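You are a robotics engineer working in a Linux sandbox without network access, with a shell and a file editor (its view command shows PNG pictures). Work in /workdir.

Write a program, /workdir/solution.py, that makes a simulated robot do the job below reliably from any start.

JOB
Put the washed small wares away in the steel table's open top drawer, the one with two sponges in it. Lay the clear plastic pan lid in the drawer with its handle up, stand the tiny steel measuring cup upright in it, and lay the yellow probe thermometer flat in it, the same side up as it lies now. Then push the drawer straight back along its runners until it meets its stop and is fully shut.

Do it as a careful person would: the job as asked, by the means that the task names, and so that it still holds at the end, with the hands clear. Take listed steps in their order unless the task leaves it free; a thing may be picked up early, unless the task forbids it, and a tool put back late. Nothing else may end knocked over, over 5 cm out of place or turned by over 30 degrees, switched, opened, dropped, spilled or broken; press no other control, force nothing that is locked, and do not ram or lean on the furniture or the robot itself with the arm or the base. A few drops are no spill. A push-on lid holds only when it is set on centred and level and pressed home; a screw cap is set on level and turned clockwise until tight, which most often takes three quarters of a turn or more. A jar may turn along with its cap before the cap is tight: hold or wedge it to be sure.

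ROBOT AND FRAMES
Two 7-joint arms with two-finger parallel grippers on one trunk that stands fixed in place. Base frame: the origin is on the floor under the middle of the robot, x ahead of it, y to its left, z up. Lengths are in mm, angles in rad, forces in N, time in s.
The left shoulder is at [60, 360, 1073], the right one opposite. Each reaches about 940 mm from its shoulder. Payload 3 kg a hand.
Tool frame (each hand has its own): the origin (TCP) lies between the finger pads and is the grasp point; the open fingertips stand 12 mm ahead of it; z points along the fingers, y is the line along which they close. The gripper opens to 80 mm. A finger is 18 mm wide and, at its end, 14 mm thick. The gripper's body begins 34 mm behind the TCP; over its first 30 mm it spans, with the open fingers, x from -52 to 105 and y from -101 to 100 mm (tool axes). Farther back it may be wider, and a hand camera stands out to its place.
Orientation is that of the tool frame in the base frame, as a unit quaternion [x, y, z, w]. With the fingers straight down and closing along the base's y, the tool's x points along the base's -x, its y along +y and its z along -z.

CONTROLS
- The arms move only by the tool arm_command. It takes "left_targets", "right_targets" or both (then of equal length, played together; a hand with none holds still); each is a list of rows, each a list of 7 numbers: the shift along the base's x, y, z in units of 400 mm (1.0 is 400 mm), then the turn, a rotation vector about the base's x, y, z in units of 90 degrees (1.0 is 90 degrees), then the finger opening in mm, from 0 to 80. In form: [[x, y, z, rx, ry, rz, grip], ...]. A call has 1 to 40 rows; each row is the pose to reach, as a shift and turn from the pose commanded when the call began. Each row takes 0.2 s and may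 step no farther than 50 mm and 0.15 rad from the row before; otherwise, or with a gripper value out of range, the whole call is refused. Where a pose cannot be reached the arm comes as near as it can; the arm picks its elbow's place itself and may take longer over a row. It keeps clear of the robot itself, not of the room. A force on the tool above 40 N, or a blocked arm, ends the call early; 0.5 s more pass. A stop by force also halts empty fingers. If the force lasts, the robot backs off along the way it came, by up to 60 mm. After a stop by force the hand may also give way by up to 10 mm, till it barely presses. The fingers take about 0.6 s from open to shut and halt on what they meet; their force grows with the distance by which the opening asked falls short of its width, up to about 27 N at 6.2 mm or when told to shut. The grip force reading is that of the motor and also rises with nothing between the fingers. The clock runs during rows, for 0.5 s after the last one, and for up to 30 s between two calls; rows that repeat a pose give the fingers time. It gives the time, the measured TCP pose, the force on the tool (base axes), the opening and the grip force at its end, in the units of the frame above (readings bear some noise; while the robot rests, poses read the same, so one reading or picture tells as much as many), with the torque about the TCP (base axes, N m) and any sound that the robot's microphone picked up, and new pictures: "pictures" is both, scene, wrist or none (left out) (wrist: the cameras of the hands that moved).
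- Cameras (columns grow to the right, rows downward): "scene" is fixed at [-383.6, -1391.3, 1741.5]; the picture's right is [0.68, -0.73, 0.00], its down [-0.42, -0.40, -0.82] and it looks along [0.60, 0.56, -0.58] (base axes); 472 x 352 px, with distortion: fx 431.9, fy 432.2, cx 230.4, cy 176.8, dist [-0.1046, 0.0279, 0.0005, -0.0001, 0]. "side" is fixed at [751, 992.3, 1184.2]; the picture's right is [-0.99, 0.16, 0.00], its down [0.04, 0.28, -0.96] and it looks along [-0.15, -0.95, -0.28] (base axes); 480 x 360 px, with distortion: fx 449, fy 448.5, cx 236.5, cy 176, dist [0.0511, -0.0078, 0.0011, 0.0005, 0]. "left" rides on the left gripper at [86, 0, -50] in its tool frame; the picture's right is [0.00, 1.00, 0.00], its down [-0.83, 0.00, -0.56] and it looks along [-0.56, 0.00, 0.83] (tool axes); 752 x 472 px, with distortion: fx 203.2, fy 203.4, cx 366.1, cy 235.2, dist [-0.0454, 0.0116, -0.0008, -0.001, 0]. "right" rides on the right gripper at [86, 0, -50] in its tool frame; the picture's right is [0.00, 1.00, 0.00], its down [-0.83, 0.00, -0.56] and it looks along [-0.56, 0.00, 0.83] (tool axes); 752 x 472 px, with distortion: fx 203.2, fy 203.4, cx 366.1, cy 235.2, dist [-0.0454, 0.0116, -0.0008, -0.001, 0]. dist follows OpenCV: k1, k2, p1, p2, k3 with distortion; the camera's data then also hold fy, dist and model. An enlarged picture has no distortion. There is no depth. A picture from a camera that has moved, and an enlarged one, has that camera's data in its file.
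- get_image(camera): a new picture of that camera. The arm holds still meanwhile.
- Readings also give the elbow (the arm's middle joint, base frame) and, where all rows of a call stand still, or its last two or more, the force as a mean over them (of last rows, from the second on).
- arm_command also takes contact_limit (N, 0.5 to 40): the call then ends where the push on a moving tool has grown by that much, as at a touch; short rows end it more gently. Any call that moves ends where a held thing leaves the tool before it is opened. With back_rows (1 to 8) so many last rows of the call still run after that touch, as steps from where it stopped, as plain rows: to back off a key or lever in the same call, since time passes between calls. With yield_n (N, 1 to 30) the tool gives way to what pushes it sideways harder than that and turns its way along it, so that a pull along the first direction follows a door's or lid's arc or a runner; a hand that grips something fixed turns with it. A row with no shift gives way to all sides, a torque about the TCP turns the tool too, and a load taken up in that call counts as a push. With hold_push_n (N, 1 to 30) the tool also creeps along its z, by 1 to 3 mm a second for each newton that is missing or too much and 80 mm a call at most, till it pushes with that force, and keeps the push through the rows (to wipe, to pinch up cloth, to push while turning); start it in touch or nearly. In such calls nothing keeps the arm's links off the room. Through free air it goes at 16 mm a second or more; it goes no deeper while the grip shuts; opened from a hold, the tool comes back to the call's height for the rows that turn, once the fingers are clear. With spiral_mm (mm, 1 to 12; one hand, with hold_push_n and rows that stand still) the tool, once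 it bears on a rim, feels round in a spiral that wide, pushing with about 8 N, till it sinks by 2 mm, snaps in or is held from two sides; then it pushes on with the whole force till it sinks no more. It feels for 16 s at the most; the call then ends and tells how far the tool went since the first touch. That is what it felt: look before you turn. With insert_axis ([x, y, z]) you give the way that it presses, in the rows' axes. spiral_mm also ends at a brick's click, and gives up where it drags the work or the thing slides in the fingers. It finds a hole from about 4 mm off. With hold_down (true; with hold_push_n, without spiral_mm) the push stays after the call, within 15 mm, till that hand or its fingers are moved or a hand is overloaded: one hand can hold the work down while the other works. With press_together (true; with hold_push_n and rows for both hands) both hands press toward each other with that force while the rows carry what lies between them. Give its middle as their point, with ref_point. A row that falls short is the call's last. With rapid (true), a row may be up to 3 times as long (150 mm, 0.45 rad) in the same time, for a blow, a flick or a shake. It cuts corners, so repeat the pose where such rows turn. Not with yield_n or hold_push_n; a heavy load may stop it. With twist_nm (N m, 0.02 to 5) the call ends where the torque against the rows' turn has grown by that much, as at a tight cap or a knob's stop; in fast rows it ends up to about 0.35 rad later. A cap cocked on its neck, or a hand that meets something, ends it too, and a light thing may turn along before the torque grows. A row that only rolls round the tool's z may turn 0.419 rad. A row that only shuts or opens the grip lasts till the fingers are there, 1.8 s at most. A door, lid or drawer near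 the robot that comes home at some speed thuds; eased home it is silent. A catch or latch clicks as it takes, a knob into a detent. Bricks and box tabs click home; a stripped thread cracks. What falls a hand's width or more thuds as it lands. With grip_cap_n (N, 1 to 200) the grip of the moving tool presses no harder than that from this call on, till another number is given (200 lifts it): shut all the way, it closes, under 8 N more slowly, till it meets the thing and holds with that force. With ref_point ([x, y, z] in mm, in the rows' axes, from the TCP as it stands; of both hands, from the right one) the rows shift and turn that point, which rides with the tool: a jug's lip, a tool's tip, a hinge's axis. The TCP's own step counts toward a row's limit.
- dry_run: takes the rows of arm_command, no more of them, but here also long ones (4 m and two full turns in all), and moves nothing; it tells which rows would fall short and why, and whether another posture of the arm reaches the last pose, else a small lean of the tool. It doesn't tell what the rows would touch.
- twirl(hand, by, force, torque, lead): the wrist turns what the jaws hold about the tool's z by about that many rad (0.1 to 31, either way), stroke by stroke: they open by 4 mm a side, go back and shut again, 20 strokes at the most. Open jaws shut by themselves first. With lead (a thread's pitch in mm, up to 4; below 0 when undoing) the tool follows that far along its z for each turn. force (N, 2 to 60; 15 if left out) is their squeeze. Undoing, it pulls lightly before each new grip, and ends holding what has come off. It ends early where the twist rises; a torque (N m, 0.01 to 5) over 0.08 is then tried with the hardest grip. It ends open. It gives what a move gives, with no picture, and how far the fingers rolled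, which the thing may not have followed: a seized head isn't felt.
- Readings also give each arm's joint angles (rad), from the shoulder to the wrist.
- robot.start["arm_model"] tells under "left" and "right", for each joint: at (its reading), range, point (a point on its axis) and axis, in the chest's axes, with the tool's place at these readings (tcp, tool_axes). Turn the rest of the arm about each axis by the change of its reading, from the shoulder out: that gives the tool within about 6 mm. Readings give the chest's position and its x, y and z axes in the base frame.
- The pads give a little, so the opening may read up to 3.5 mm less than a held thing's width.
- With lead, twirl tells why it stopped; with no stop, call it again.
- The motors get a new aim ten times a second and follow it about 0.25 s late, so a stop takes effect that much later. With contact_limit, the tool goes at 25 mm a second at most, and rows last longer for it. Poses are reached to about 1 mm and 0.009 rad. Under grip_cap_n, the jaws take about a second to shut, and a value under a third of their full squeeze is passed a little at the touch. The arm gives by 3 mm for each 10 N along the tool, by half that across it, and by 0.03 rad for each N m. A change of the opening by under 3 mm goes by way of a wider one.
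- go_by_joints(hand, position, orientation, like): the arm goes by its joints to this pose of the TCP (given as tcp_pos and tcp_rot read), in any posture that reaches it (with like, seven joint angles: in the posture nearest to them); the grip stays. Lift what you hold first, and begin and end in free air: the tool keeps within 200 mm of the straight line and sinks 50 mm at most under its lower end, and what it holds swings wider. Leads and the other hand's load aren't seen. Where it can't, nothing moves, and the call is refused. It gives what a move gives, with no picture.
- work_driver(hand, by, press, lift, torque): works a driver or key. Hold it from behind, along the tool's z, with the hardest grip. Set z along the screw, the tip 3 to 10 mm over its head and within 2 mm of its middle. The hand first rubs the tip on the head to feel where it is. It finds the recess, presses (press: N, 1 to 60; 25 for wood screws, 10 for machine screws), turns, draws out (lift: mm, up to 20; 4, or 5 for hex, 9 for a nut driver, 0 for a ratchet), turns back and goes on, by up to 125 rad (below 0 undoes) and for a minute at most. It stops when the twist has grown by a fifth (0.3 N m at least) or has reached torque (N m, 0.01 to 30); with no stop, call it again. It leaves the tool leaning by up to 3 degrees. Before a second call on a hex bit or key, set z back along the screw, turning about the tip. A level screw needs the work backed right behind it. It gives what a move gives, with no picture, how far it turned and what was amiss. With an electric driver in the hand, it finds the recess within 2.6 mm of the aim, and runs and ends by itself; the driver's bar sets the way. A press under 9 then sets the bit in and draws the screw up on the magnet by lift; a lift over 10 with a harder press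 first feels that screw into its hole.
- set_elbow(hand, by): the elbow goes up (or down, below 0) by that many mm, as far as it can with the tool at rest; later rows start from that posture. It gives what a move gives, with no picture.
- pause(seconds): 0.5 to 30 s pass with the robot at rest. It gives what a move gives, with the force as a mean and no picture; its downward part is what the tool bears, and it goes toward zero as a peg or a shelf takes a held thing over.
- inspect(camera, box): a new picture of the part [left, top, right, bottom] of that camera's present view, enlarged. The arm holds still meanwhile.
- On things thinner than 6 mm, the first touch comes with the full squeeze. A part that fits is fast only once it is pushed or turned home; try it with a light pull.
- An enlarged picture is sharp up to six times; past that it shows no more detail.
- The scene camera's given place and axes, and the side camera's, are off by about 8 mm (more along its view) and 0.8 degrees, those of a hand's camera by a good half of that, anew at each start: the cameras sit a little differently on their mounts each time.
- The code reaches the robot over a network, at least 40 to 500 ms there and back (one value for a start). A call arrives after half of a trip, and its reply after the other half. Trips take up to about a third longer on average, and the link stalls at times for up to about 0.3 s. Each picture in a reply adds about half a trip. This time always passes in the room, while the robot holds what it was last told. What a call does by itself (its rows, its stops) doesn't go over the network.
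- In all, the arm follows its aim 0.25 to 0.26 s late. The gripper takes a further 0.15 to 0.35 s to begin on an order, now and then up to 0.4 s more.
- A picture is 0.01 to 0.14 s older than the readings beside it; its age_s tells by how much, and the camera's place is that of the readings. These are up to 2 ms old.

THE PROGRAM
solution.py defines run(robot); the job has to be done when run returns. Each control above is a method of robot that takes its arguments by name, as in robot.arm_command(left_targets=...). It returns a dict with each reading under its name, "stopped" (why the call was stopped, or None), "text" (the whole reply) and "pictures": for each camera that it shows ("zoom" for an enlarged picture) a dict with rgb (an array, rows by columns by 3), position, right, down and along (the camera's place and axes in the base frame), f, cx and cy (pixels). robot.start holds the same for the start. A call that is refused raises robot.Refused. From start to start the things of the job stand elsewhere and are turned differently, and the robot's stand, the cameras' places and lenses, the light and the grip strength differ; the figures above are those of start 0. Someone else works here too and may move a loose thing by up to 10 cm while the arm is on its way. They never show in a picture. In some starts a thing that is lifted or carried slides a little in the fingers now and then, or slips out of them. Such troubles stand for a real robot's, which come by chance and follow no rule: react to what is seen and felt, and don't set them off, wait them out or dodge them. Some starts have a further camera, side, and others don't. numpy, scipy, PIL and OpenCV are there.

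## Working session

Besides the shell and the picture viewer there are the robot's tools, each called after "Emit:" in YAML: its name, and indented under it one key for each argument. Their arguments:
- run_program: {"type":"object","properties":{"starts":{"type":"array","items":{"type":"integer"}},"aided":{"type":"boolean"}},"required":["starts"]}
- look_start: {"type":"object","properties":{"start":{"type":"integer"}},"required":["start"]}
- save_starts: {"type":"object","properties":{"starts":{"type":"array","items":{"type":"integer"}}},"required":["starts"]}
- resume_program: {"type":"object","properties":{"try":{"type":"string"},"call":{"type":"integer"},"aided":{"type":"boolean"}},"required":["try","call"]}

Start 0 reads:
time_s: 0.0
left_tcp_pos: [333.4, -39.3, 1150.0]
left_tcp_rot: [0.0, 1.0, 0.0, 0.0]
left_force: [-0.1, -0.8, -0.1]
left_wrist_torque: [0.03, -0.01, 0.02]
left_width: 79.9
left_gripper_force: 0.1
left_joint angles: [0.82, -0.239, 0.136, 2.129, 0.033, 1.251, 0.942]
left_elbow: [55.5, 349.4, 1396.7]
right_tcp_pos: [345.0, -512.9, 1184.0]
right_tcp_rot: [0.0, 1.0, 0.0, 0.0]
right_force: [-0.2, -0.1, -0.4]
right_wrist_torque: [0.03, 0.02, -0.01]
right_width: 80.1
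right_gripper_force: 0.0
right_joint angles: [-0.415, -0.754, -0.056, 2.456, -0.038, 1.44, -0.452]
right_elbow: [-87.3, -303.3, 1359.3]
chest position: [0.0, 0.1, 1073.0]
chest axes: [[1.0, 0.0002, 0.0], [-0.0002, 1.0, 0.0], [0.0, 0.0, 1.0]]
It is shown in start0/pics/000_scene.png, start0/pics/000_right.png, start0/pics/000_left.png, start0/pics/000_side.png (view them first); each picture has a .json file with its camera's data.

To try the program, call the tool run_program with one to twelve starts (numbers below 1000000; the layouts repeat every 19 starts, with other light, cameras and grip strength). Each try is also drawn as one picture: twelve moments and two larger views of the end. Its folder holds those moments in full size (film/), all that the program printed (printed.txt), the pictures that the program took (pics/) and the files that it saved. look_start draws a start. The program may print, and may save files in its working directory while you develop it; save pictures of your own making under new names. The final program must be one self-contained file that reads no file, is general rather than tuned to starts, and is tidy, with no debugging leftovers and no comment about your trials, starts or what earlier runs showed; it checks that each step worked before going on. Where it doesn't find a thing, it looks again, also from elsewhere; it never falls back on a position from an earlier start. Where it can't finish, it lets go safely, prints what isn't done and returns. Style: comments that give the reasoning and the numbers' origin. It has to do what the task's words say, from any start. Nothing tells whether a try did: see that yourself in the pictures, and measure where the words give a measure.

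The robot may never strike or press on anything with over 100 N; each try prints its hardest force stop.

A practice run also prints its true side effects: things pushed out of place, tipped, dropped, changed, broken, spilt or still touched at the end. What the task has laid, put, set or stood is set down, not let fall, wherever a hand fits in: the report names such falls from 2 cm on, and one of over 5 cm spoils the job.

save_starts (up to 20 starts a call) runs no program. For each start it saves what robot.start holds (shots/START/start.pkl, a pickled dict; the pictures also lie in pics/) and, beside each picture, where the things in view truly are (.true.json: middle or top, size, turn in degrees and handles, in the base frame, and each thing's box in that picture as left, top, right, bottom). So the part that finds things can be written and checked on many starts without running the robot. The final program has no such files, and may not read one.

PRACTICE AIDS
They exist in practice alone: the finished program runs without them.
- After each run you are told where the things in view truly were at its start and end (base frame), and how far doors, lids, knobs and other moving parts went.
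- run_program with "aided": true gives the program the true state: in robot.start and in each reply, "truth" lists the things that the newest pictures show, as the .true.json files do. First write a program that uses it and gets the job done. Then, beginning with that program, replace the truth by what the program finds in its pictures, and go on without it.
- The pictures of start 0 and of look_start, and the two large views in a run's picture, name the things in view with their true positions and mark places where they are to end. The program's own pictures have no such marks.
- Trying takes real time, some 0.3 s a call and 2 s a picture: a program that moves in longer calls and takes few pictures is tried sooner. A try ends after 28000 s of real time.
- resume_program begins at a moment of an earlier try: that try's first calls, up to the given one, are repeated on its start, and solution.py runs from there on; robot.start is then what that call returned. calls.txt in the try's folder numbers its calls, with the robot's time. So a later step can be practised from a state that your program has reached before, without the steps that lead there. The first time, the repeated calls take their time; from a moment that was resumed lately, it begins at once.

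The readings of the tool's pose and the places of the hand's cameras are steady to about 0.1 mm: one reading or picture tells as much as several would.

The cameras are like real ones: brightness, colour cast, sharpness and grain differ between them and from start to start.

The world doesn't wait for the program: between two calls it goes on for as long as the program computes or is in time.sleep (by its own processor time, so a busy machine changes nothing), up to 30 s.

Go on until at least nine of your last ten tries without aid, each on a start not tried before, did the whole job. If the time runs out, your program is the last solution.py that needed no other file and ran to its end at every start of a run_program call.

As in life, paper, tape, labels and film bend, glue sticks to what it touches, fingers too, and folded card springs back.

```bash
cd /workdir; ls -laR . | head -50; for f in start0/pics/*.json; do echo $f; cat $f; echo; done; nproc; free -g; python3 -V
```

```text
.:
total 16
drwxr-xr-x  4 agent agent 4096 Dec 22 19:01 .
drwxr-xr-x 22 root  root  4096 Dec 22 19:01 ..
drwxr-xr-x  2 agent agent 4096 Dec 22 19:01 pics
drwxr-xr-x  3 agent agent 4096 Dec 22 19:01 start0

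./pics:
total 8
drwxr-xr-x 2 agent agent 4096 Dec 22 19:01 .
drwxr-xr-x 4 agent agent 4096 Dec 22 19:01 ..

./start0:
total 12
drwxr-xr-x 3 agent agent 4096 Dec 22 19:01 .
drwxr-xr-x 4 agent agent 4096 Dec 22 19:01 ..
drwxr-xr-x 2 agent agent 4096 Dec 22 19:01 pics

./start0/pics:
total 1392
drwxr-xr-x 2 agent agent   4096 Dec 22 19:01 .
drwxr-xr-x 3 agent agent   4096 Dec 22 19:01 ..
-rw-r--r-- 1 agent agent    270 Jan  1  1970 000_left.json
-rw-r--r-- 1 agent agent 468687 Jan  1  1970 000_left.png
-rw-r--r-- 1 agent agent    272 Jan  1  1970 000_right.json
-rw-r--r-- 1 agent agent 439258 Jan  1  1970 000_right.png
-rw-r--r-- 1 agent agent    278 Jan  1  1970 000_scene.json
-rw-r--r-- 1 agent agent 237344 Jan  1  1970 000_scene.png
-rw-r--r-- 1 agent agent    274 Jan  1  1970 000_side.json
-rw-r--r-- 1 agent agent 249462 Jan  1  1970 000_side.png
start0/pics/000_left.json
{"position": [247.1, -39.7, 1200.7], "right": [0.0002, 1.0, -0.0003], "down": [0.8268, 0.0, 0.5624], "along": [0.5624, -0.0004, -0.8268], "f": 203.2, "cx": 366.1, "cy": 235.2, "fy": 203.4, "dist": [-0.0454, 0.0116, -0.0008, -0.001, 0], "model": "radial", "age_s": 0.127}
start0/pics/000_right.json
{"position": [259.1, -512.8, 1234.5], "right": [0.0004, 1.0, -0.0], "down": [0.8269, -0.0003, 0.5623], "along": [0.5623, -0.0003, -0.8269], "f": 203.2, "cx": 366.1, "cy": 235.2, "fy": 203.4, "dist": [-0.0454, 0.0116, -0.0008, -0.001, 0], "model": "radial", "age_s": 0.119}
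start0/pics/000_scene.json
{"position": [-383.6, -1391.3, 1741.5], "right": [0.6838, -0.7296, 0.0], "down": [-0.4216, -0.3951, -0.8162], "along": [0.5955, 0.5581, -0.5778], "f": 431.9, "cx": 230.4, "cy": 176.8, "fy": 432.2, "dist": [-0.1046, 0.0279, 0.0005, -0.0001, 0], "model": "radial", "age_s": 0.122}
start0/pics/000_side.json
{"position": [751.0, 992.3, 1184.2], "right": [-0.9878, 0.1556, 0.0], "down": [0.0439, 0.2787, -0.9594], "along": [-0.1492, -0.9477, -0.2821], "f": 449.0, "cx": 236.5, "cy": 176.0, "fy": 448.5, "dist": [0.0511, -0.0078, 0.0011, 0.0005, 0], "model": "radial", "age_s": 0.104}
2
               total        used        free      shared  buff/cache   available
Mem:               3           0           3           0           0           3
Swap:              0           0           0
Python 3.13.15
```

View /workdir/start0/pics/000_scene.png

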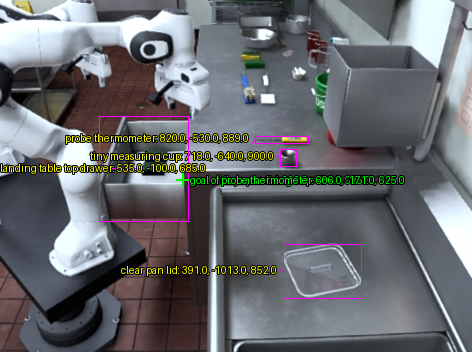

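View /workdir/start0/pics/000_right.png

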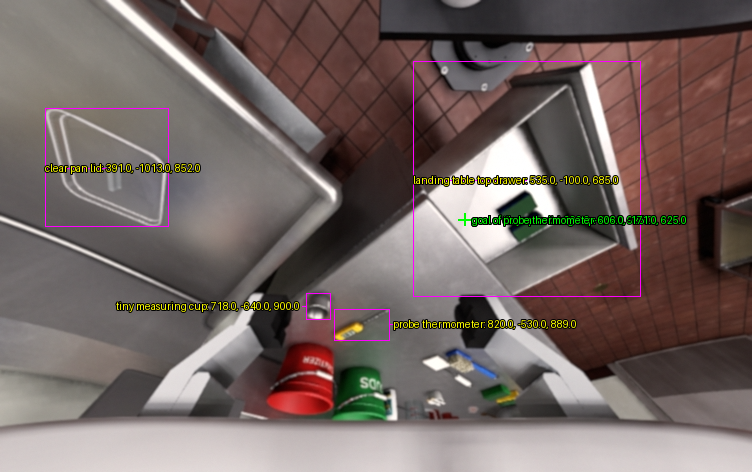

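View /workdir/start0/pics/000_left.png

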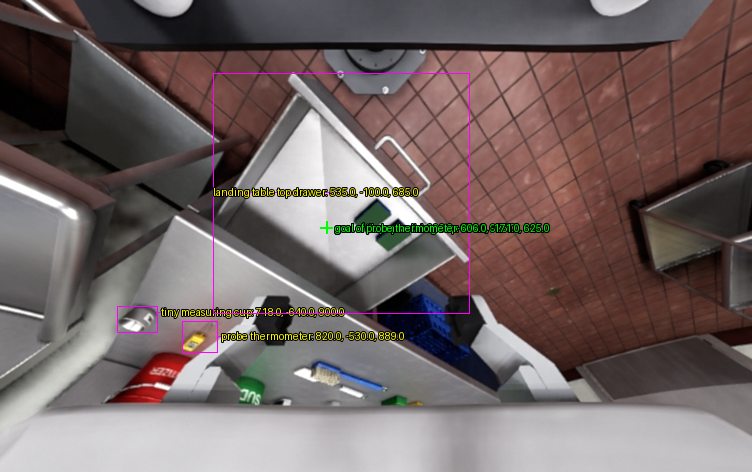

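View /workdir/start0/pics/000_side.png

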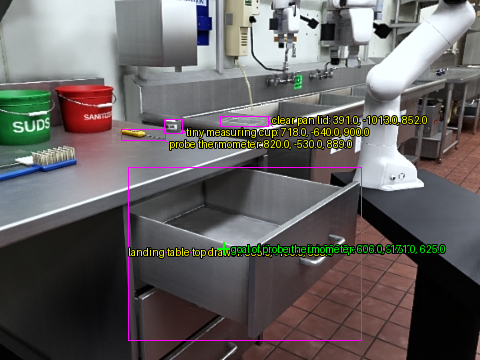

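Emit:
save_starts:
  starts: [0,1,2,3,4,5,6,7,8,9,10,11,12,13,14,15,16,17,18]

```text
shots/0: start.pkl, pics/000_scene.true.json, pics/000_right.true.json, pics/000_left.true.json, pics/000_side.true.json
shots/1: start.pkl, pics/000_scene.true.json, pics/000_right.true.json, pics/000_left.true.json, pics/000_side.true.json
shots/2: start.pkl, pics/000_scene.true.json, pics/000_right.true.json, pics/000_left.true.json, pics/000_side.true.json
shots/3: start.pkl, pics/000_scene.true.json, pics/000_right.true.json, pics/000_left.true.json, pics/000_side.true.json
shots/4: start.pkl, pics/000_scene.true.json, pics/000_right.true.json, pics/000_left.true.json, pics/000_side.true.json
shots/5: start.pkl, pics/000_scene.true.json, pics/000_right.true.json, pics/000_left.true.json, pics/000_side.true.json
shots/6: start.pkl, pics/000_scene.true.json, pics/000_right.true.json, pics/000_left.true.json, pics/000_side.true.json
shots/7: start.pkl, pics/000_scene.true.json, pics/000_right.true.json, pics/000_left.true.json, pics/000_side.true.json
shots/8: start.pkl, pics/000_scene.true.json, pics/000_right.true.json, pics/000_left.true.json, pics/000_side.true.json
shots/9: start.pkl, pics/000_scene.true.json, pics/000_right.true.json, pics/000_left.true.json, pics/000_side.true.json
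shots/10: start.pkl, pics/000_scene.true.json, pics/000_right.true.json, pics/000_left.true.json, pics/000_side.true.json
shots/11: start.pkl, pics/000_scene.true.json, pics/000_right.true.json, pics/000_left.true.json, pics/000_side.true.json
shots/12: start.pkl, pics/000_scene.true.json, pics/000_right.true.json, pics/000_left.true.json, pics/000_side.true.json
shots/13: start.pkl, pics/000_scene.true.json, pics/000_right.true.json, pics/000_left.true.json, pics/000_side.true.json
shots/14: start.pkl, pics/000_scene.true.json, pics/000_right.true.json, pics/000_left.true.json, pics/000_side.true.json
shots/15: start.pkl, pics/000_scene.true.json, pics/000_right.true.json, pics/000_left.true.json, pics/000_side.true.json
shots/16: start.pkl, pics/000_scene.true.json, pics/000_right.true.json, pics/000_left.true.json, pics/000_side.true.json
shots/17: start.pkl, pics/000_scene.true.json, pics/000_right.true.json, pics/000_left.true.json, pics/000_side.true.json
shots/18: start.pkl, pics/000_scene.true.json, pics/000_right.true.json, pics/000_left.true.json, pics/000_side.true.json
```

```bash
cd /workdir; ls shots/0 shots/0/pics; for f in shots/0/pics/*.true.json; do echo $f; cat $f; echo; done; python3 -c "
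import pickle
d=pickle.load(open('shots/0/start.pkl','rb'))
for k,v in d.items():
    if k=='pictures':
        for c,p in v.items(): print(c,{a:(b if a!='rgb' else b.shape) for a,b in p.items()})
    else: print(k,v)
"
```

```text
shots/0:
pics
start.pkl

shots/0/pics:
000_left.json
000_left.png
000_left.true.json
000_right.json
000_right.png
000_right.true.json
000_scene.json
000_scene.png
000_scene.true.json
000_side.json
000_side.png
000_side.true.json
shots/0/pics/000_left.true.json
{"time_s": 0.0, "things": [{"name": "clear pan lid", "centre": [391.0, -1013.0, 852.0], "size": [176.0, 162.0, 24.0], "yaw": 147.0, "tilt": 0, "foot_top_z": [840.0, 864.0]}, {"name": "landing table top drawer tray", "top": [606.0, -171.0, 625.0], "size": [475.0, 510.0], "yaw": -135.0}, {"name": "tiny measuring cup", "centre": [718.0, -640.0, 900.0], "size": [60.0, 60.0, 40.0], "yaw": 152.0, "tilt": 0, "foot_top_z": [880.0, 920.0], "box": [117, 306, 157, 332]}, {"name": "probe thermometer", "centre": [820.0, -530.0, 889.0], "size": [210.0, 32.0, 18.0], "yaw": 133.0, "tilt": 0, "foot_top_z": [880.0, 898.0], "box": [182, 321, 217, 352]}, {"name": "landing table top drawer", "centre": [535.0, -100.0, 685.0], "handles": [[371.0, 64.0, 712.0]], "moves": "slides", "axis": [-0.71, 0.71, 0.0], "now": 330.0, "shut_open": [0.0, 440.0], "box": [213, 73, 469, 313]}]}
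shots/0/pics/000_right.true.json
{"time_s": 0.0, "things": [{"name": "clear pan lid", "centre": [391.0, -1013.0, 852.0], "size": [176.0, 162.0, 24.0], "yaw": 147.0, "tilt": 0, "foot_top_z": [840.0, 864.0], "box": [45, 108, 168, 226]}, {"name": "landing table top drawer tray", "top": [606.0, -171.0, 625.0], "size": [475.0, 510.0], "yaw": -135.0}, {"name": "tiny measuring cup", "centre": [718.0, -640.0, 900.0], "size": [60.0, 60.0, 40.0], "yaw": 152.0, "tilt": 0, "foot_top_z": [880.0, 920.0], "box": [306, 293, 330, 319]}, {"name": "probe thermometer", "centre": [820.0, -530.0, 889.0], "size": [210.0, 32.0, 18.0], "yaw": 133.0, "tilt": 0, "foot_top_z": [880.0, 898.0], "box": [334, 309, 389, 340]}, {"name": "landing table top drawer", "centre": [535.0, -100.0, 685.0], "handles": [[371.0, 64.0, 712.0]], "moves": "slides", "axis": [-0.71, 0.71, 0.0], "now": 330.0, "shut_open": [0.0, 440.0], "box": [413, 61, 640, 296]}]}
shots/0/pics/000_scene.true.json
{"time_s": 0.0, "things": [{"name": "clear pan lid", "centre": [391.0, -1013.0, 852.0], "size": [176.0, 162.0, 24.0], "yaw": 147.0, "tilt": 0, "foot_top_z": [840.0, 864.0], "box": [283, 244, 361, 298]}, {"name": "landing table top drawer tray", "top": [606.0, -171.0, 625.0], "size": [475.0, 510.0], "yaw": -135.0}, {"name": "tiny measuring cup", "centre": [718.0, -640.0, 900.0], "size": [60.0, 60.0, 40.0], "yaw": 152.0, "tilt": 0, "foot_top_z": [880.0, 920.0], "box": [280, 149, 296, 166]}, {"name": "probe thermometer", "centre": [820.0, -530.0, 889.0], "size": [210.0, 32.0, 18.0], "yaw": 133.0, "tilt": 0, "foot_top_z": [880.0, 898.0], "box": [255, 136, 308, 143]}, {"name": "landing table top drawer", "centre": [535.0, -100.0, 685.0], "handles": [[371.0, 64.0, 712.0]], "moves": "slides", "axis": [-0.71, 0.71, 0.0], "now": 330.0, "shut_open":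 [0.0, 440.0], "box": [99, 116, 188, 221]}]}
shots/0/pics/000_side.true.json
{"time_s": 0.0, "things": [{"name": "clear pan lid", "centre": [391.0, -1013.0, 852.0], "size": [176.0, 162.0, 24.0], "yaw": 147.0, "tilt": 0, "foot_top_z": [840.0, 864.0], "box": [220, 116, 268, 126]}, {"name": "landing table top drawer tray", "top": [606.0, -171.0, 625.0], "size": [475.0, 510.0], "yaw": -135.0}, {"name": "tiny measuring cup", "centre": [718.0, -640.0, 900.0], "size": [60.0, 60.0, 40.0], "yaw": 152.0, "tilt": 0, "foot_top_z": [880.0, 920.0], "box": [164, 119, 182, 133]}, {"name": "probe thermometer", "centre": [820.0, -530.0, 889.0], "size": [210.0, 32.0, 18.0], "yaw": 133.0, "tilt": 0, "foot_top_z": [880.0, 898.0], "box": [121, 129, 165, 140]}, {"name": "landing table top drawer", "centre": [535.0, -100.0, 685.0], "handles": [[371.0, 64.0, 712.0]], "moves": "slides", "axis": [-0.71, 0.71, 0.0], "now": 330.0, "shut_open": [0.0, 440.0], "box": [128, 167, 361, 340]}]}
stopped None
text time_s: 0.0
left_tcp_pos: [333.4, -39.3, 1150.0]
left_tcp_rot: [0.0, 1.0, 0.0, 0.0]
left_force: [-0.1, -0.8, -0.1]
left_wrist_torque: [0.03, -0.01, 0.02]
left_width: 79.9
left_gripper_force: 0.1
left_joint angles: [0.82, -0.239, 0.136, 2.129, 0.033, 1.251, 0.942]
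left_elbow: [55.5, 349.4, 1396.7]
right_tcp_pos: [345.0, -512.9, 1184.0]
right_tcp_rot: [0.0, 1.0, 0.0, 0.0]
right_force: [-0.2, -0.1, -0.4]
right_wrist_torque: [0.03, 0.02, -0.01]
right_width: 80.1
right_gripper_force: 0.0
right_joint angles: [-0.415, -0.754, -0.056, 2.456, -0.038, 1.44, -0.452]
right_elbow: [-87.3, -303.3, 1359.3]
chest position: [0.0, 0.1, 1073.0]
chest axes: [[1.0, 0.0002, 0.0], [-0.0002, 1.0, 0.0], [0.0, 0.0, 1.0]]
time_s 0.0
left_tcp_pos [333.4, -39.3, 1150.0]
left_tcp_rot [0.0, 1.0, 0.0, 0.0]
left_force [-0.1, -0.8, -0.1]
left_wrist_torque [0.03, -0.01, 0.02]
left_width 79.9
left_gripper_force 0.1
left_joint angles [0.82, -0.239, 0.136, 2.129, 0.033, 1.251, 0.942]
left_elbow [55.5, 349.4, 1396.7]
right_tcp_pos [345.0, -512.9, 1184.0]
right_tcp_rot [0.0, 1.0, 0.0, 0.0]
right_force [-0.2, -0.1, -0.4]
right_wrist_torque [0.03, 0.02, -0.01]
right_width 80.1
right_gripper_force 0.0
right_joint angles [-0.415, -0.754, -0.056, 2.456, -0.038, 1.44, -0.452]
right_elbow [-87.3, -303.3, 1359.3]
chest position [0.0, 0.1, 1073.0]
chest axes [[1.0, 0.0002, 0.0], [-0.0002, 1.0, 0.0], [0.0, 0.0, 1.0]]
scene {'position': array([ -383.6, -1391.3,  1741.5]), 'right': array([ 0.6838, -0.7296,  0.    ]), 'down': array([-0.4216, -0.3951, -0.8162]), 'along': array([ 0.5955,  0.5581, -0.5778]), 'f': 431.9, 'cx': 230.4, 'cy': 176.8, 'fy': 432.2, 'dist': array([-1.046e-01,  2.790e-02,  5.000e-04, -1.000e-04,  0.000e+00]), 'model': 'radial', 'age_s': 0.122, 'rgb': (352, 472, 3)}
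right {'position': array([ 259.1, -512.8, 1234.5]), 'right': array([ 4.e-04,  1.e+00, -0.e+00]), 'down': array([ 8.269e-01, -3.000e-04,  5.623e-01]), 'along': array([ 5.623e-01, -3.000e-04, -8.269e-01]), 'f': 203.2, 'cx': 366.1, 'cy': 235.2, 'fy': 203.4, 'dist': array([-0.0454,  0.0116, -0.0008, -0.001 ,  0.    ]), 'model': 'radial', 'age_s': 0.119, 'rgb': (472, 752, 3)}
left {'position': array([ 247.1,  -39.7, 1200.7]), 'right': array([ 2.e-04,  1.e+00, -3.e-04]), 'down': array([0.8268, 0.    , 0.5624]), 'along': array([ 5.624e-01, -4.000e-04, -8.268e-01]), 'f': 203.2, 'cx': 366.1, 'cy': 235.2, 'fy': 203.4, 'dist': array([-0.0454,  0.0116, -0.0008, -0.001 ,  0.    ]), 'model': 'radial', 'age_s': 0.127, 'rgb': (472, 752, 3)}
side {'position': array([ 751. ,  992.3, 1184.2]), 'right': array([-0.9878,  0.1556,  0.    ]), 'down': array([ 0.0439,  0.2787, -0.9594]), 'along': array([-0.1492, -0.9477, -0.2821]), 'f': 449.0, 'cx': 236.5, 'cy': 176.0, 'fy': 448.5, 'dist': array([ 0.0511, -0.0078,  0.0011,  0.0005,  0.    ]), 'model': 'radial', 'age_s': 0.104, 'rgb': (360, 480, 3)}
arm_model {'left': {'at': [0.821, -0.23998, 0.13631, 2.12843, 0.03403, 1.25105, 0.943], 'range': [[-2.86234, 2.86234], [-1.72788, 1.72788], [-2.86234, 2.86234], [0.10472, 3.03687], [-2.86234, 2.86234], [-0.57596, 3.12414], [-3.64774, 2.07694]], 'point': [[60.0, 360.0, 0.0], [60.0, 360.0, 0.0], [8.8, 415.0, 306.9], [54.7, 349.2, 326.4], [281.8, 31.6, 284.0], [281.8, 31.6, 284.0], [333.5, -39.6, 177.0]], 'axis': [[0.0, 0.0, -1.0], [0.7319, 0.6815, 0.0], [0.162, -0.1739, -0.9713], [0.815, 0.5785, 0.0323], [-0.5577, 0.7682, 0.3143], [0.8092, 0.5875, 0.0], [0.0, 0.0, 1.0]], 'slides': [False, False, False, False, False, False, False], 'tcp': [333.5, -39.6, 77.0], 'tool_axes': [[-1.0, -0.0002, 0.0], [-0.0002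, 1.0, 0.0], [0.0, 0.0, -1.0]]}, 'right': {'at': [-0.41539, -0.75468, -0.0562, 2.4562, -0.03875, 1.43955, -0.45152], 'range': [[-2.86234, 2.86234], [-1.72788, 1.72788], [-2.86234, 2.86234], [0.10472, 3.03687], [-2.86234, 2.86234], [-0.57596, 3.12414], [-3.64774, 2.07694]], 'point': [[60.0, -360.0, 0.0], [60.0, -360.0, 0.0], [-138.1, -272.6, 230.2], [-85.0, -301.1, 286.6], [265.9, -474.7, 318.0], [265.9, -474.7, 318.0], [345.0, -513.1, 211.0]], 'axis': [[0.0, 0.0, 1.0], [0.4036, 0.9149, 0.0], [-0.6268, 0.2765, 0.7285], [0.4404, 0.897, 0.0384], [0.8921, -0.4324, -0.131], [0.4361, 0.8999, 0.0], [-0.0001, 0.0001, -1.0]], 'slides': [False, False, False, False, False, False, False], 'tcp': [345.0, -513.1, 111.0], 'tool_axes': [[-1.0, -0.0003, 0.0001], [-0.0003, 1.0, 0.0001], [-0.0001, 0.0001, -1.0]]}}
```

```bash
cd /workdir; cat > summ.py <<'E'
import json,pickle,glob,numpy as np,sys
for s in sorted(int(x.split('/')[1]) for x in glob.glob('shots/*')):
    d=pickle.load(open(f'shots/{s}/start.pkl','rb'))
    th={}
    for f in glob.glob(f'shots/{s}/pics/*.true.json'):
        for t in json.load(open(f))['things']: th[t['name']]=t
    print(s,list(d['pictures']) if 'pictures' in d else [k for k in ('scene','side') if k in d],'L',d['left_tcp_pos'],'R',d['right_tcp_pos'],d['chest position'], d['left_tcp_rot'],d['right_tcp_rot'])
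    for n,t in th.items():
        print('    ',n,{k:v for k,v in t.items() if k not in('name','box','moves','tilt')})
E
python3 summ.py
```

```text
0 ['scene', 'right', 'left', 'side'] L [333.4, -39.3, 1150.0] R [345.0, -512.9, 1184.0] [0.0, 0.1, 1073.0] [0.0, 1.0, 0.0, 0.0] [0.0, 1.0, 0.0, 0.0]
     clear pan lid {'centre': [391.0, -1013.0, 852.0], 'size': [176.0, 162.0, 24.0], 'yaw': 147.0, 'foot_top_z': [840.0, 864.0]}
     landing table top drawer tray {'top': [606.0, -171.0, 625.0], 'size': [475.0, 510.0], 'yaw': -135.0}
     tiny measuring cup {'centre': [718.0, -640.0, 900.0], 'size': [60.0, 60.0, 40.0], 'yaw': 152.0, 'foot_top_z': [880.0, 920.0]}
     probe thermometer {'centre': [820.0, -530.0, 889.0], 'size': [210.0, 32.0, 18.0], 'yaw': 133.0, 'foot_top_z': [880.0, 898.0]}
     landing table top drawer {'centre': [535.0, -100.0, 685.0], 'handles': [[371.0, 64.0, 712.0]], 'axis': [-0.71, 0.71, 0.0], 'now': 330.0, 'shut_open': [0.0, 440.0]}
1 ['scene', 'right', 'left', 'side'] L [476.1, -93.4, 1104.3] R [404.1, -461.1, 1181.7] [0.0, 0.1, 1073.0] [0.0, 1.0, 0.0, 0.0] [0.0, 1.0, 0.0, 0.0]
     clear pan lid {'centre': [495.0, -812.0, 852.0], 'size': [176.0, 162.0, 24.0], 'yaw': -54.0, 'foot_top_z': [840.0, 864.0]}
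     landing table top drawer tray {'top': [606.0, -171.0, 625.0], 'size': [475.0, 510.0], 'yaw': -135.0}
     tiny measuring cup {'centre': [719.0, -608.0, 900.0], 'size': [60.0, 60.0, 40.0], 'yaw': -89.0, 'foot_top_z': [880.0, 920.0]}
     probe thermometer {'centre': [750.0, -281.0, 889.0], 'size': [210.0, 32.0, 18.0], 'yaw': -133.0, 'foot_top_z': [880.0, 898.0]}
     landing table top drawer {'centre': [535.0, -100.0, 685.0], 'handles': [[371.0, 64.0, 712.0]], 'axis': [-0.71, 0.71, 0.0], 'now': 330.0, 'shut_open': [0.0, 440.0]}
2 ['scene', 'right', 'left', 'side'] L [582.7, 27.8, 1173.4] R [439.2, -361.7, 1107.5] [0.0, 0.2, 1073.0] [0.0, 1.0, 0.0, 0.0] [0.0, 1.0, 0.0, 0.0]
     clear pan lid {'centre': [382.0, -841.0, 852.0], 'size': [176.0, 162.0, 24.0], 'yaw': 87.0, 'foot_top_z': [840.0, 864.0]}
     landing table top drawer tray {'top': [748.0, -30.0, 625.0], 'size': [475.0, 510.0], 'yaw': -135.0}
     tiny measuring cup {'centre': [835.0, -425.0, 900.0], 'size': [60.0, 60.0, 40.0], 'yaw': 119.0, 'foot_top_z': [880.0, 920.0]}
     probe thermometer {'centre': [779.0, -175.0, 889.0], 'size': [210.0, 32.0, 18.0], 'yaw': 72.0, 'foot_top_z': [880.0, 898.0]}
     landing table top drawer {'centre': [676.0, 42.0, 685.0], 'handles': [[512.0, 206.0, 712.0]], 'axis': [-0.71, 0.71, 0.0], 'now': 330.0, 'shut_open': [0.0, 440.0]}
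3 ['scene', 'right', 'left', 'side'] L [485.0, -19.5, 1149.9] R [402.0, -430.7, 1139.0] [-0.2, 0.0, 1073.0] [0.0, 1.0, 0.0, 0.0] [0.0, 1.0, 0.0, 0.0]
     clear pan lid {'centre': [342.0, -839.0, 852.0], 'size': [176.0, 162.0, 24.0], 'yaw': 43.0, 'foot_top_z': [840.0, 864.0]}
     landing table top drawer tray {'top': [677.0, -101.0, 625.0], 'size': [475.0, 510.0], 'yaw': -135.0}
     tiny measuring cup {'centre': [838.0, -556.0, 900.0], 'size': [60.0, 60.0, 40.0], 'yaw': -128.0, 'foot_top_z': [880.0, 920.0]}
     probe thermometer {'centre': [914.0, -391.0, 889.0], 'size': [210.0, 32.0, 18.0], 'yaw': 7.0, 'foot_top_z': [880.0, 898.0]}
     landing table top drawer {'centre': [606.0, -29.0, 685.0], 'handles': [[442.0, 135.0, 712.0]], 'axis': [-0.71, 0.71, 0.0], 'now': 330.0, 'shut_open': [0.0, 440.0]}
4 ['scene', 'right', 'left', 'side'] L [332.7, 44.5, 1129.7] R [458.6, -413.1, 1127.5] [-0.0, 0.0, 1073.1] [0.0, 1.0, 0.0, 0.0] [0.0, 1.0, 0.0, 0.0]
     clear pan lid {'centre': [547.0, -967.0, 852.0], 'size': [176.0, 162.0, 24.0], 'yaw': 9.0, 'foot_top_z': [840.0, 864.0]}
     landing table top drawer tray {'top': [748.0, -101.0, 625.0], 'size': [475.0, 510.0], 'yaw': -135.0}
     tiny measuring cup {'centre': [722.0, -230.0, 900.0], 'size': [60.0, 60.0, 40.0], 'yaw': 6.0, 'foot_top_z': [880.0, 920.0]}
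     probe thermometer {'centre': [921.0, -248.0, 889.0], 'size': [210.0, 32.0, 18.0], 'yaw': -91.0, 'foot_top_z': [880.0, 898.0]}
     landing table top drawer {'centre': [676.0, -29.0, 685.0], 'handles': [[512.0, 135.0, 712.0]], 'axis': [-0.71, 0.71, 0.0], 'now': 330.0, 'shut_open': [0.0, 440.0]}
5 ['scene', 'right', 'left', 'side'] L [485.1, -0.5, 1171.9] R [421.3, -390.0, 1114.7] [0.1, 0.2, 1073.0] [0.0, 1.0, 0.0, 0.0] [0.0, 1.0, 0.0, 0.0]
     clear pan lid {'centre': [564.0, -1056.0, 852.0], 'size': [176.0, 162.0, 24.0], 'yaw': 110.0, 'foot_top_z': [840.0, 864.0]}
     landing table top drawer tray {'top': [712.0, -65.0, 625.0], 'size': [475.0, 510.0], 'yaw': -135.0}
     tiny measuring cup {'centre': [991.0, -373.0, 900.0], 'size': [60.0, 60.0, 40.0], 'yaw': -98.0, 'foot_top_z': [880.0, 920.0]}
     probe thermometer {'centre': [903.0, -191.0, 889.0], 'size': [210.0, 32.0, 18.0], 'yaw': 92.0, 'foot_top_z': [880.0, 898.0]}
     landing table top drawer {'centre': [641.0, 6.0, 685.0], 'handles': [[477.0, 170.0, 712.0]], 'axis': [-0.71, 0.71, 0.0], 'now': 330.0, 'shut_open': [0.0, 440.0]}
6 ['scene', 'right', 'left', 'side'] L [484.3, -29.2, 1169.7] R [436.2, -461.6, 1157.2] [0.2, 0.0, 1073.0] [0.0, 1.0, 0.0, 0.0] [0.0, 1.0, 0.0, 0.0]
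     clear pan lid {'centre': [547.0, -955.0, 852.0], 'size': [176.0, 162.0, 24.0], 'yaw': -143.0, 'foot_top_z': [840.0, 864.0]}
     landing table top drawer tray {'top': [748.0, -101.0, 625.0], 'size': [475.0, 510.0], 'yaw': -135.0}
     tiny measuring cup {'centre': [945.0, -447.0, 900.0], 'size': [60.0, 60.0, 40.0], 'yaw': 87.0, 'foot_top_z': [880.0, 920.0]}
     probe thermometer {'centre': [781.0, -303.0, 889.0], 'size': [210.0, 32.0, 18.0], 'yaw': 46.0, 'foot_top_z': [880.0, 898.0]}
     landing table top drawer {'centre': [676.0, -29.0, 685.0], 'handles': [[512.0, 135.0, 712.0]], 'axis': [-0.71, 0.71, 0.0], 'now': 330.0, 'shut_open': [0.0, 440.0]}
7 ['scene', 'right', 'left', 'side'] L [332.7, -46.2, 1131.5] R [410.7, -465.4, 1136.4] [-0.0, 0.1, 1072.9] [0.0, 1.0, 0.0, 0.0] [0.0, 1.0, 0.0, 0.0]
     clear pan lid {'centre': [485.0, -950.0, 852.0], 'size': [176.0, 162.0, 24.0], 'yaw': -137.0, 'foot_top_z': [840.0, 864.0]}
     landing table top drawer tray {'top': [712.0, -136.0, 625.0], 'size': [475.0, 510.0], 'yaw': -135.0}
     tiny measuring cup {'centre': [739.0, -442.0, 900.0], 'size': [60.0, 60.0, 40.0], 'yaw': 0.0, 'foot_top_z': [880.0, 920.0]}
     probe thermometer {'centre': [829.0, -304.0, 889.0], 'size': [210.0, 32.0, 18.0], 'yaw': -35.0, 'foot_top_z': [880.0, 898.0]}
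     landing table top drawer {'centre': [641.0, -65.0, 685.0], 'handles': [[477.0, 99.0, 712.0]], 'axis': [-0.71, 0.71, 0.0], 'now': 330.0, 'shut_open': [0.0, 440.0]}
8 ['scene', 'right', 'left', 'side'] L [548.1, 203.1, 1162.4] R [467.9, -224.3, 1171.8] [-0.1, -0.1, 1073.1] [0.0, 1.0, 0.0, 0.0] [0.0, 1.0, 0.0, 0.0]
     clear pan lid {'centre': [632.0, -677.0, 852.0], 'size': [176.0, 162.0, 24.0], 'yaw': -29.0, 'foot_top_z': [840.0, 864.0]}
     landing table top drawer tray {'top': [818.0, 111.0, 625.0], 'size': [475.0, 510.0], 'yaw': -135.0}
     tiny measuring cup {'centre': [903.0, -230.0, 900.0], 'size': [60.0, 60.0, 40.0], 'yaw': 16.0, 'foot_top_z': [880.0, 920.0]}
     probe thermometer {'centre': [900.0, -11.0, 889.0], 'size': [210.0, 32.0, 18.0], 'yaw': 79.0, 'foot_top_z': [880.0, 898.0]}
     landing table top drawer {'centre': [747.0, 183.0, 685.0], 'handles': [[583.0, 347.0, 712.0]], 'axis': [-0.71, 0.71, 0.0], 'now': 330.0, 'shut_open': [0.0, 440.0]}
9 ['scene', 'right', 'left', 'side'] L [484.7, -20.4, 1200.3] R [427.5, -450.4, 1159.3] [0.0, 0.2, 1073.0] [0.0, 1.0, 0.0, 0.0] [0.0, 1.0, 0.0, 0.0]
     clear pan lid {'centre': [463.0, -897.0, 852.0], 'size': [176.0, 162.0, 24.0], 'yaw': -24.0, 'foot_top_z': [840.0, 864.0]}
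     landing table top drawer tray {'top': [677.0, -101.0, 625.0], 'size': [475.0, 510.0], 'yaw': -135.0}
     tiny measuring cup {'centre': [644.0, -422.0, 900.0], 'size': [60.0, 60.0, 40.0], 'yaw': -91.0, 'foot_top_z': [880.0, 920.0]}
     probe thermometer {'centre': [775.0, -229.0, 889.0], 'size': [210.0, 32.0, 18.0], 'yaw': -103.0, 'foot_top_z': [880.0, 898.0]}
     landing table top drawer {'centre': [606.0, -29.0, 685.0], 'handles': [[442.0, 135.0, 712.0]], 'axis': [-0.71, 0.71, 0.0], 'now': 330.0, 'shut_open': [0.0, 440.0]}
10 ['scene', 'right', 'left', 'side'] L [333.2, 43.1, 1157.9] R [450.7, -417.8, 1159.3] [-0.0, -0.2, 1073.0] [0.0, 1.0, 0.0, 0.0] [0.0, 1.0, 0.0, 0.0]
     clear pan lid {'centre': [626.0, -764.0, 852.0], 'size': [176.0, 162.0, 24.0], 'yaw': 11.0, 'foot_top_z': [840.0, 864.0]}
     landing table top drawer tray {'top': [748.0, -101.0, 625.0], 'size': [475.0, 510.0], 'yaw': -135.0}
     tiny measuring cup {'centre': [961.0, -313.0, 900.0], 'size': [60.0, 60.0, 40.0], 'yaw': 7.0, 'foot_top_z': [880.0, 920.0]}
     probe thermometer {'centre': [682.0, -325.0, 889.0], 'size': [210.0, 32.0, 18.0], 'yaw': 68.0, 'foot_top_z': [880.0, 898.0]}
     landing table top drawer {'centre': [676.0, -29.0, 685.0], 'handles': [[512.0, 135.0, 712.0]], 'axis': [-0.71, 0.71, 0.0], 'now': 330.0, 'shut_open': [0.0, 440.0]}
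11 ['scene', 'right', 'left', 'side'] L [666.6, 164.9, 1132.2] R [475.6, -283.1, 1167.2] [0.1, 0.1, 1073.1] [0.0, 1.0, 0.0, 0.0] [0.0, 1.0, 0.0, 0.0]
     clear pan lid {'centre': [626.0, -588.0, 852.0], 'size': [176.0, 162.0, 24.0], 'yaw': -96.0, 'foot_top_z': [840.0, 864.0]}
     landing table top drawer tray {'top': [818.0, 111.0, 625.0], 'size': [475.0, 510.0], 'yaw': -135.0}
     tiny measuring cup {'centre': [987.0, -308.0, 900.0], 'size': [60.0, 60.0, 40.0], 'yaw': 115.0, 'foot_top_z': [880.0, 920.0]}
     probe thermometer {'centre': [837.0, -83.0, 889.0], 'size': [210.0, 32.0, 18.0], 'yaw': -97.0, 'foot_top_z': [880.0, 898.0]}
     landing table top drawer {'centre': [747.0, 183.0, 685.0], 'handles': [[583.0, 347.0, 712.0]], 'axis': [-0.71, 0.71, 0.0], 'now': 330.0, 'shut_open': [0.0, 440.0]}
12 ['scene', 'right', 'left', 'side'] L [484.0, -35.0, 1192.5] R [463.9, -459.2, 1106.8] [-0.0, -0.0, 1073.0] [0.0, 1.0, 0.0, 0.0] [0.0, 1.0, 0.0, 0.0]
     clear pan lid {'centre': [479.0, -872.0, 852.0], 'size': [176.0, 162.0, 24.0], 'yaw': 28.0, 'foot_top_z': [840.0, 864.0]}
     landing table top drawer tray {'top': [748.0, -101.0, 625.0], 'size': [475.0, 510.0], 'yaw': -135.0}
     tiny measuring cup {'centre': [764.0, -476.0, 900.0], 'size': [60.0, 60.0, 40.0], 'yaw': 34.0, 'foot_top_z': [880.0, 920.0]}
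     probe thermometer {'centre': [791.0, -268.0, 889.0], 'size': [210.0, 32.0, 18.0], 'yaw': 79.0, 'foot_top_z': [880.0, 898.0]}
     landing table top drawer {'centre': [676.0, -29.0, 685.0], 'handles': [[512.0, 135.0, 712.0]], 'axis': [-0.71, 0.71, 0.0], 'now': 330.0, 'shut_open': [0.0, 440.0]}
13 ['scene', 'right', 'left', 'side'] L [484.8, -14.9, 1187.4] R [467.6, -473.0, 1138.8] [-0.2, 0.0, 1073.1] [0.0, 1.0, 0.0, 0.0] [0.0, 1.0, 0.0, 0.0]
     clear pan lid {'centre': [467.0, -911.0, 852.0], 'size': [176.0, 162.0, 24.0], 'yaw': -162.0, 'foot_top_z': [840.0, 864.0]}
     landing table top drawer tray {'top': [677.0, -101.0, 625.0], 'size': [475.0, 510.0], 'yaw': -135.0}
     tiny measuring cup {'centre': [697.0, -346.0, 900.0], 'size': [60.0, 60.0, 40.0], 'yaw': 102.0, 'foot_top_z': [880.0, 920.0]}
     probe thermometer {'centre': [897.0, -400.0, 889.0], 'size': [210.0, 32.0, 18.0], 'yaw': 19.0, 'foot_top_z': [880.0, 898.0]}
     landing table top drawer {'centre': [606.0, -29.0, 685.0], 'handles': [[442.0, 135.0, 712.0]], 'axis': [-0.71, 0.71, 0.0], 'now': 330.0, 'shut_open': [0.0, 440.0]}
14 ['scene', 'right', 'left', 'side'] L [600.5, 31.2, 1205.0] R [386.6, -405.2, 1109.5] [-0.1, -0.0, 1073.0] [0.0, 1.0, 0.0, 0.0] [0.0, 1.0, 0.0, 0.0]
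     clear pan lid {'centre': [432.0, -746.0, 852.0], 'size': [176.0, 162.0, 24.0], 'yaw': 24.0, 'foot_top_z': [840.0, 864.0]}
     landing table top drawer tray {'top': [677.0, -101.0, 625.0], 'size': [475.0, 510.0], 'yaw': -135.0}
     tiny measuring cup {'centre': [815.0, -418.0, 900.0], 'size': [60.0, 60.0, 40.0], 'yaw': -41.0, 'foot_top_z': [880.0, 920.0]}
     probe thermometer {'centre': [1030.0, -377.0, 889.0], 'size': [210.0, 32.0, 18.0], 'yaw': 25.0, 'foot_top_z': [880.0, 898.0]}
     landing table top drawer {'centre': [606.0, -29.0, 685.0], 'handles': [[442.0, 135.0, 712.0]], 'axis': [-0.71, 0.71, 0.0], 'now': 330.0, 'shut_open': [0.0, 440.0]}
15 ['scene', 'right', 'left', 'side'] L [606.1, 225.2, 1152.9] R [504.7, -340.4, 1139.3] [-0.0, 0.1, 1073.0] [0.0, 1.0, 0.0, 0.0] [0.0, 1.0, -0.001, 0.0]
     clear pan lid {'centre': [830.0, -700.0, 852.0], 'size': [176.0, 162.0, 24.0], 'yaw': 144.0, 'foot_top_z': [840.0, 864.0]}
     landing table top drawer tray {'top': [550.0, 108.0, 625.0], 'size': [475.0, 510.0], 'yaw': -90.0}
     tiny measuring cup {'centre': [834.0, -56.0, 900.0], 'size': [60.0, 60.0, 40.0], 'yaw': 86.0, 'foot_top_z': [880.0, 920.0]}
     probe thermometer {'centre': [668.0, -108.0, 889.0], 'size': [210.0, 32.0, 18.0], 'yaw': 70.0, 'foot_top_z': [880.0, 898.0]}
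     landing table top drawer {'centre': [449.0, 107.0, 685.0], 'handles': [[217.0, 108.0, 712.0]], 'axis': [-1.0, 0.0, 0.0], 'now': 330.0, 'shut_open': [0.0, 440.0]}
     pot brush {'centre': [780.0, 527.0, 902.0], 'size': [353.0, 50.0, 44.0], 'yaw': -87.0, 'foot_top_z': [880.0, 924.0]}
16 ['scene', 'right', 'left', 'side'] L [594.5, -14.8, 1150.8] R [116.0, -776.2, 1135.0] [-0.1, 0.2, 1073.0] [0.0, 1.0, 0.0, 0.0] [0.001, 1.0, 0.0, 0.0]
     clear pan lid {'centre': [471.0, -983.0, 852.0], 'size': [176.0, 162.0, 24.0], 'yaw': 69.0, 'foot_top_z': [840.0, 864.0]}
     landing table top drawer tray {'top': [748.0, -101.0, 625.0], 'size': [475.0, 510.0], 'yaw': -135.0}
     tiny measuring cup {'centre': [833.0, -327.0, 900.0], 'size': [60.0, 60.0, 40.0], 'yaw': -1.0, 'foot_top_z': [880.0, 920.0]}
     probe thermometer {'centre': [988.0, -425.0, 889.0], 'size': [210.0, 32.0, 18.0], 'yaw': -84.0, 'foot_top_z': [880.0, 898.0]}
     landing table top drawer {'centre': [676.0, -29.0, 685.0], 'handles': [[512.0, 135.0, 712.0]], 'axis': [-0.71, 0.71, 0.0], 'now': 330.0, 'shut_open': [0.0, 440.0]}
17 ['scene', 'right', 'left', 'side'] L [516.5, 34.0, 1124.0] R [409.5, -465.2, 1110.2] [-0.1, 0.1, 1073.0] [0.0, 1.0, 0.0, 0.0] [0.0, 1.0, 0.0, 0.0]
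     clear pan lid {'centre': [453.0, -885.0, 852.0], 'size': [176.0, 162.0, 24.0], 'yaw': 75.0, 'foot_top_z': [840.0, 864.0]}
     landing table top drawer tray {'top': [748.0, -101.0, 625.0], 'size': [475.0, 510.0], 'yaw': -135.0}
     tiny measuring cup {'centre': [974.0, -470.0, 900.0], 'size': [60.0, 60.0, 40.0], 'yaw': -100.0, 'foot_top_z': [880.0, 920.0]}
     probe thermometer {'centre': [850.0, -277.0, 889.0], 'size': [210.0, 32.0, 18.0], 'yaw': 24.0, 'foot_top_z': [880.0, 898.0]}
     landing table top drawer {'centre': [676.0, -29.0, 685.0], 'handles': [[512.0, 135.0, 712.0]], 'axis': [-0.71, 0.71, 0.0], 'now': 330.0, 'shut_open': [0.0, 440.0]}
18 ['scene', 'right', 'left', 'side'] L [579.7, 112.0, 1117.2] R [500.4, -282.2, 1143.3] [0.0, 0.1, 1072.8] [0.0, 1.0, 0.0, 0.0] [0.0, 1.0, 0.0, 0.0]
     clear pan lid {'centre': [813.0, -530.0, 852.0], 'size': [176.0, 162.0, 24.0], 'yaw': -91.0, 'foot_top_z': [840.0, 864.0]}
     landing table top drawer tray {'top': [550.0, 7.0, 625.0], 'size': [475.0, 510.0], 'yaw': -90.0}
     tiny measuring cup {'centre': [855.0, -147.0, 900.0], 'size': [60.0, 60.0, 40.0], 'yaw': -23.0, 'foot_top_z': [880.0, 920.0]}
     probe thermometer {'centre': [670.0, 52.0, 889.0], 'size': [210.0, 32.0, 18.0], 'yaw': -87.0, 'foot_top_z': [880.0, 898.0]}
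     landing table top drawer {'centre': [449.0, 7.0, 685.0], 'handles': [[217.0, 7.0, 712.0]], 'axis': [-1.0, 0.0, 0.0], 'now': 330.0, 'shut_open': [0.0, 440.0]}
     pot brush {'centre': [696.0, 427.0, 902.0], 'size': [353.0, 50.0, 44.0], 'yaw': -87.0, 'foot_top_z': [880.0, 924.0]}
     rubber spatula {'centre': [796.0, 422.0, 887.0], 'size': [363.0, 64.0, 14.0], 'yaw': -93.0, 'foot_top_z': [880.0, 894.0]}
```

```bash
cd /workdir; cat > mont.py <<'E'
import sys,cv2,numpy as np
def mont(files,cols,out,scale=1.0,labels=None):
    ims=[]
    for i,f in enumerate(files):
        im=cv2.imread(f) if isinstance(f,str) else f
        if scale!=1: im=cv2.resize(im,None,fx=scale,fy=scale,interpolation=cv2.INTER_AREA if scale<1 else cv2.INTER_CUBIC)
        im=im.copy()
        cv2.putText(im,str(labels[i]) if labels else (f if isinstance(f,str) else str(i))[-40:],(4,14),0,0.45,(0,255,255),1)
        ims.append(im)
    h=max(i.shape[0] for i in ims);w=max(i.shape[1] for i in ims)
    rows=(len(ims)+cols-1)//cols
    M=np.zeros((rows*h,cols*w,3),np.uint8)
    for k,i in enumerate(ims):
        M[k//cols*h:k//cols*h+i.shape[0],k%cols*w:k%cols*w+i.shape[1]]=i
    cv2.imwrite(out,M)
if __name__=='__main__':
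    mont(sys.argv[4:],int(sys.argv[2]),sys.argv[1],float(sys.argv[3]))
E
mkdir -p v; python3 mont.py v/a.png 4 1 $(for s in 1 2 3 4 5 8 10 11 14 15 16 18; do echo shots/$s/pics/000_scene.png; done);  python3 mont.py v/b.png 3 0.85 $(for s in 1 2 4 5 8 14 15 16 18; do echo shots/$s/pics/000_right.png; done); python3 mont.py v/c.png 3 0.85 $(for s in 1 2 4 5 8 14 15 16 18; do echo shots/$s/pics/000_left.png; done)
```

```text
(no output)
```

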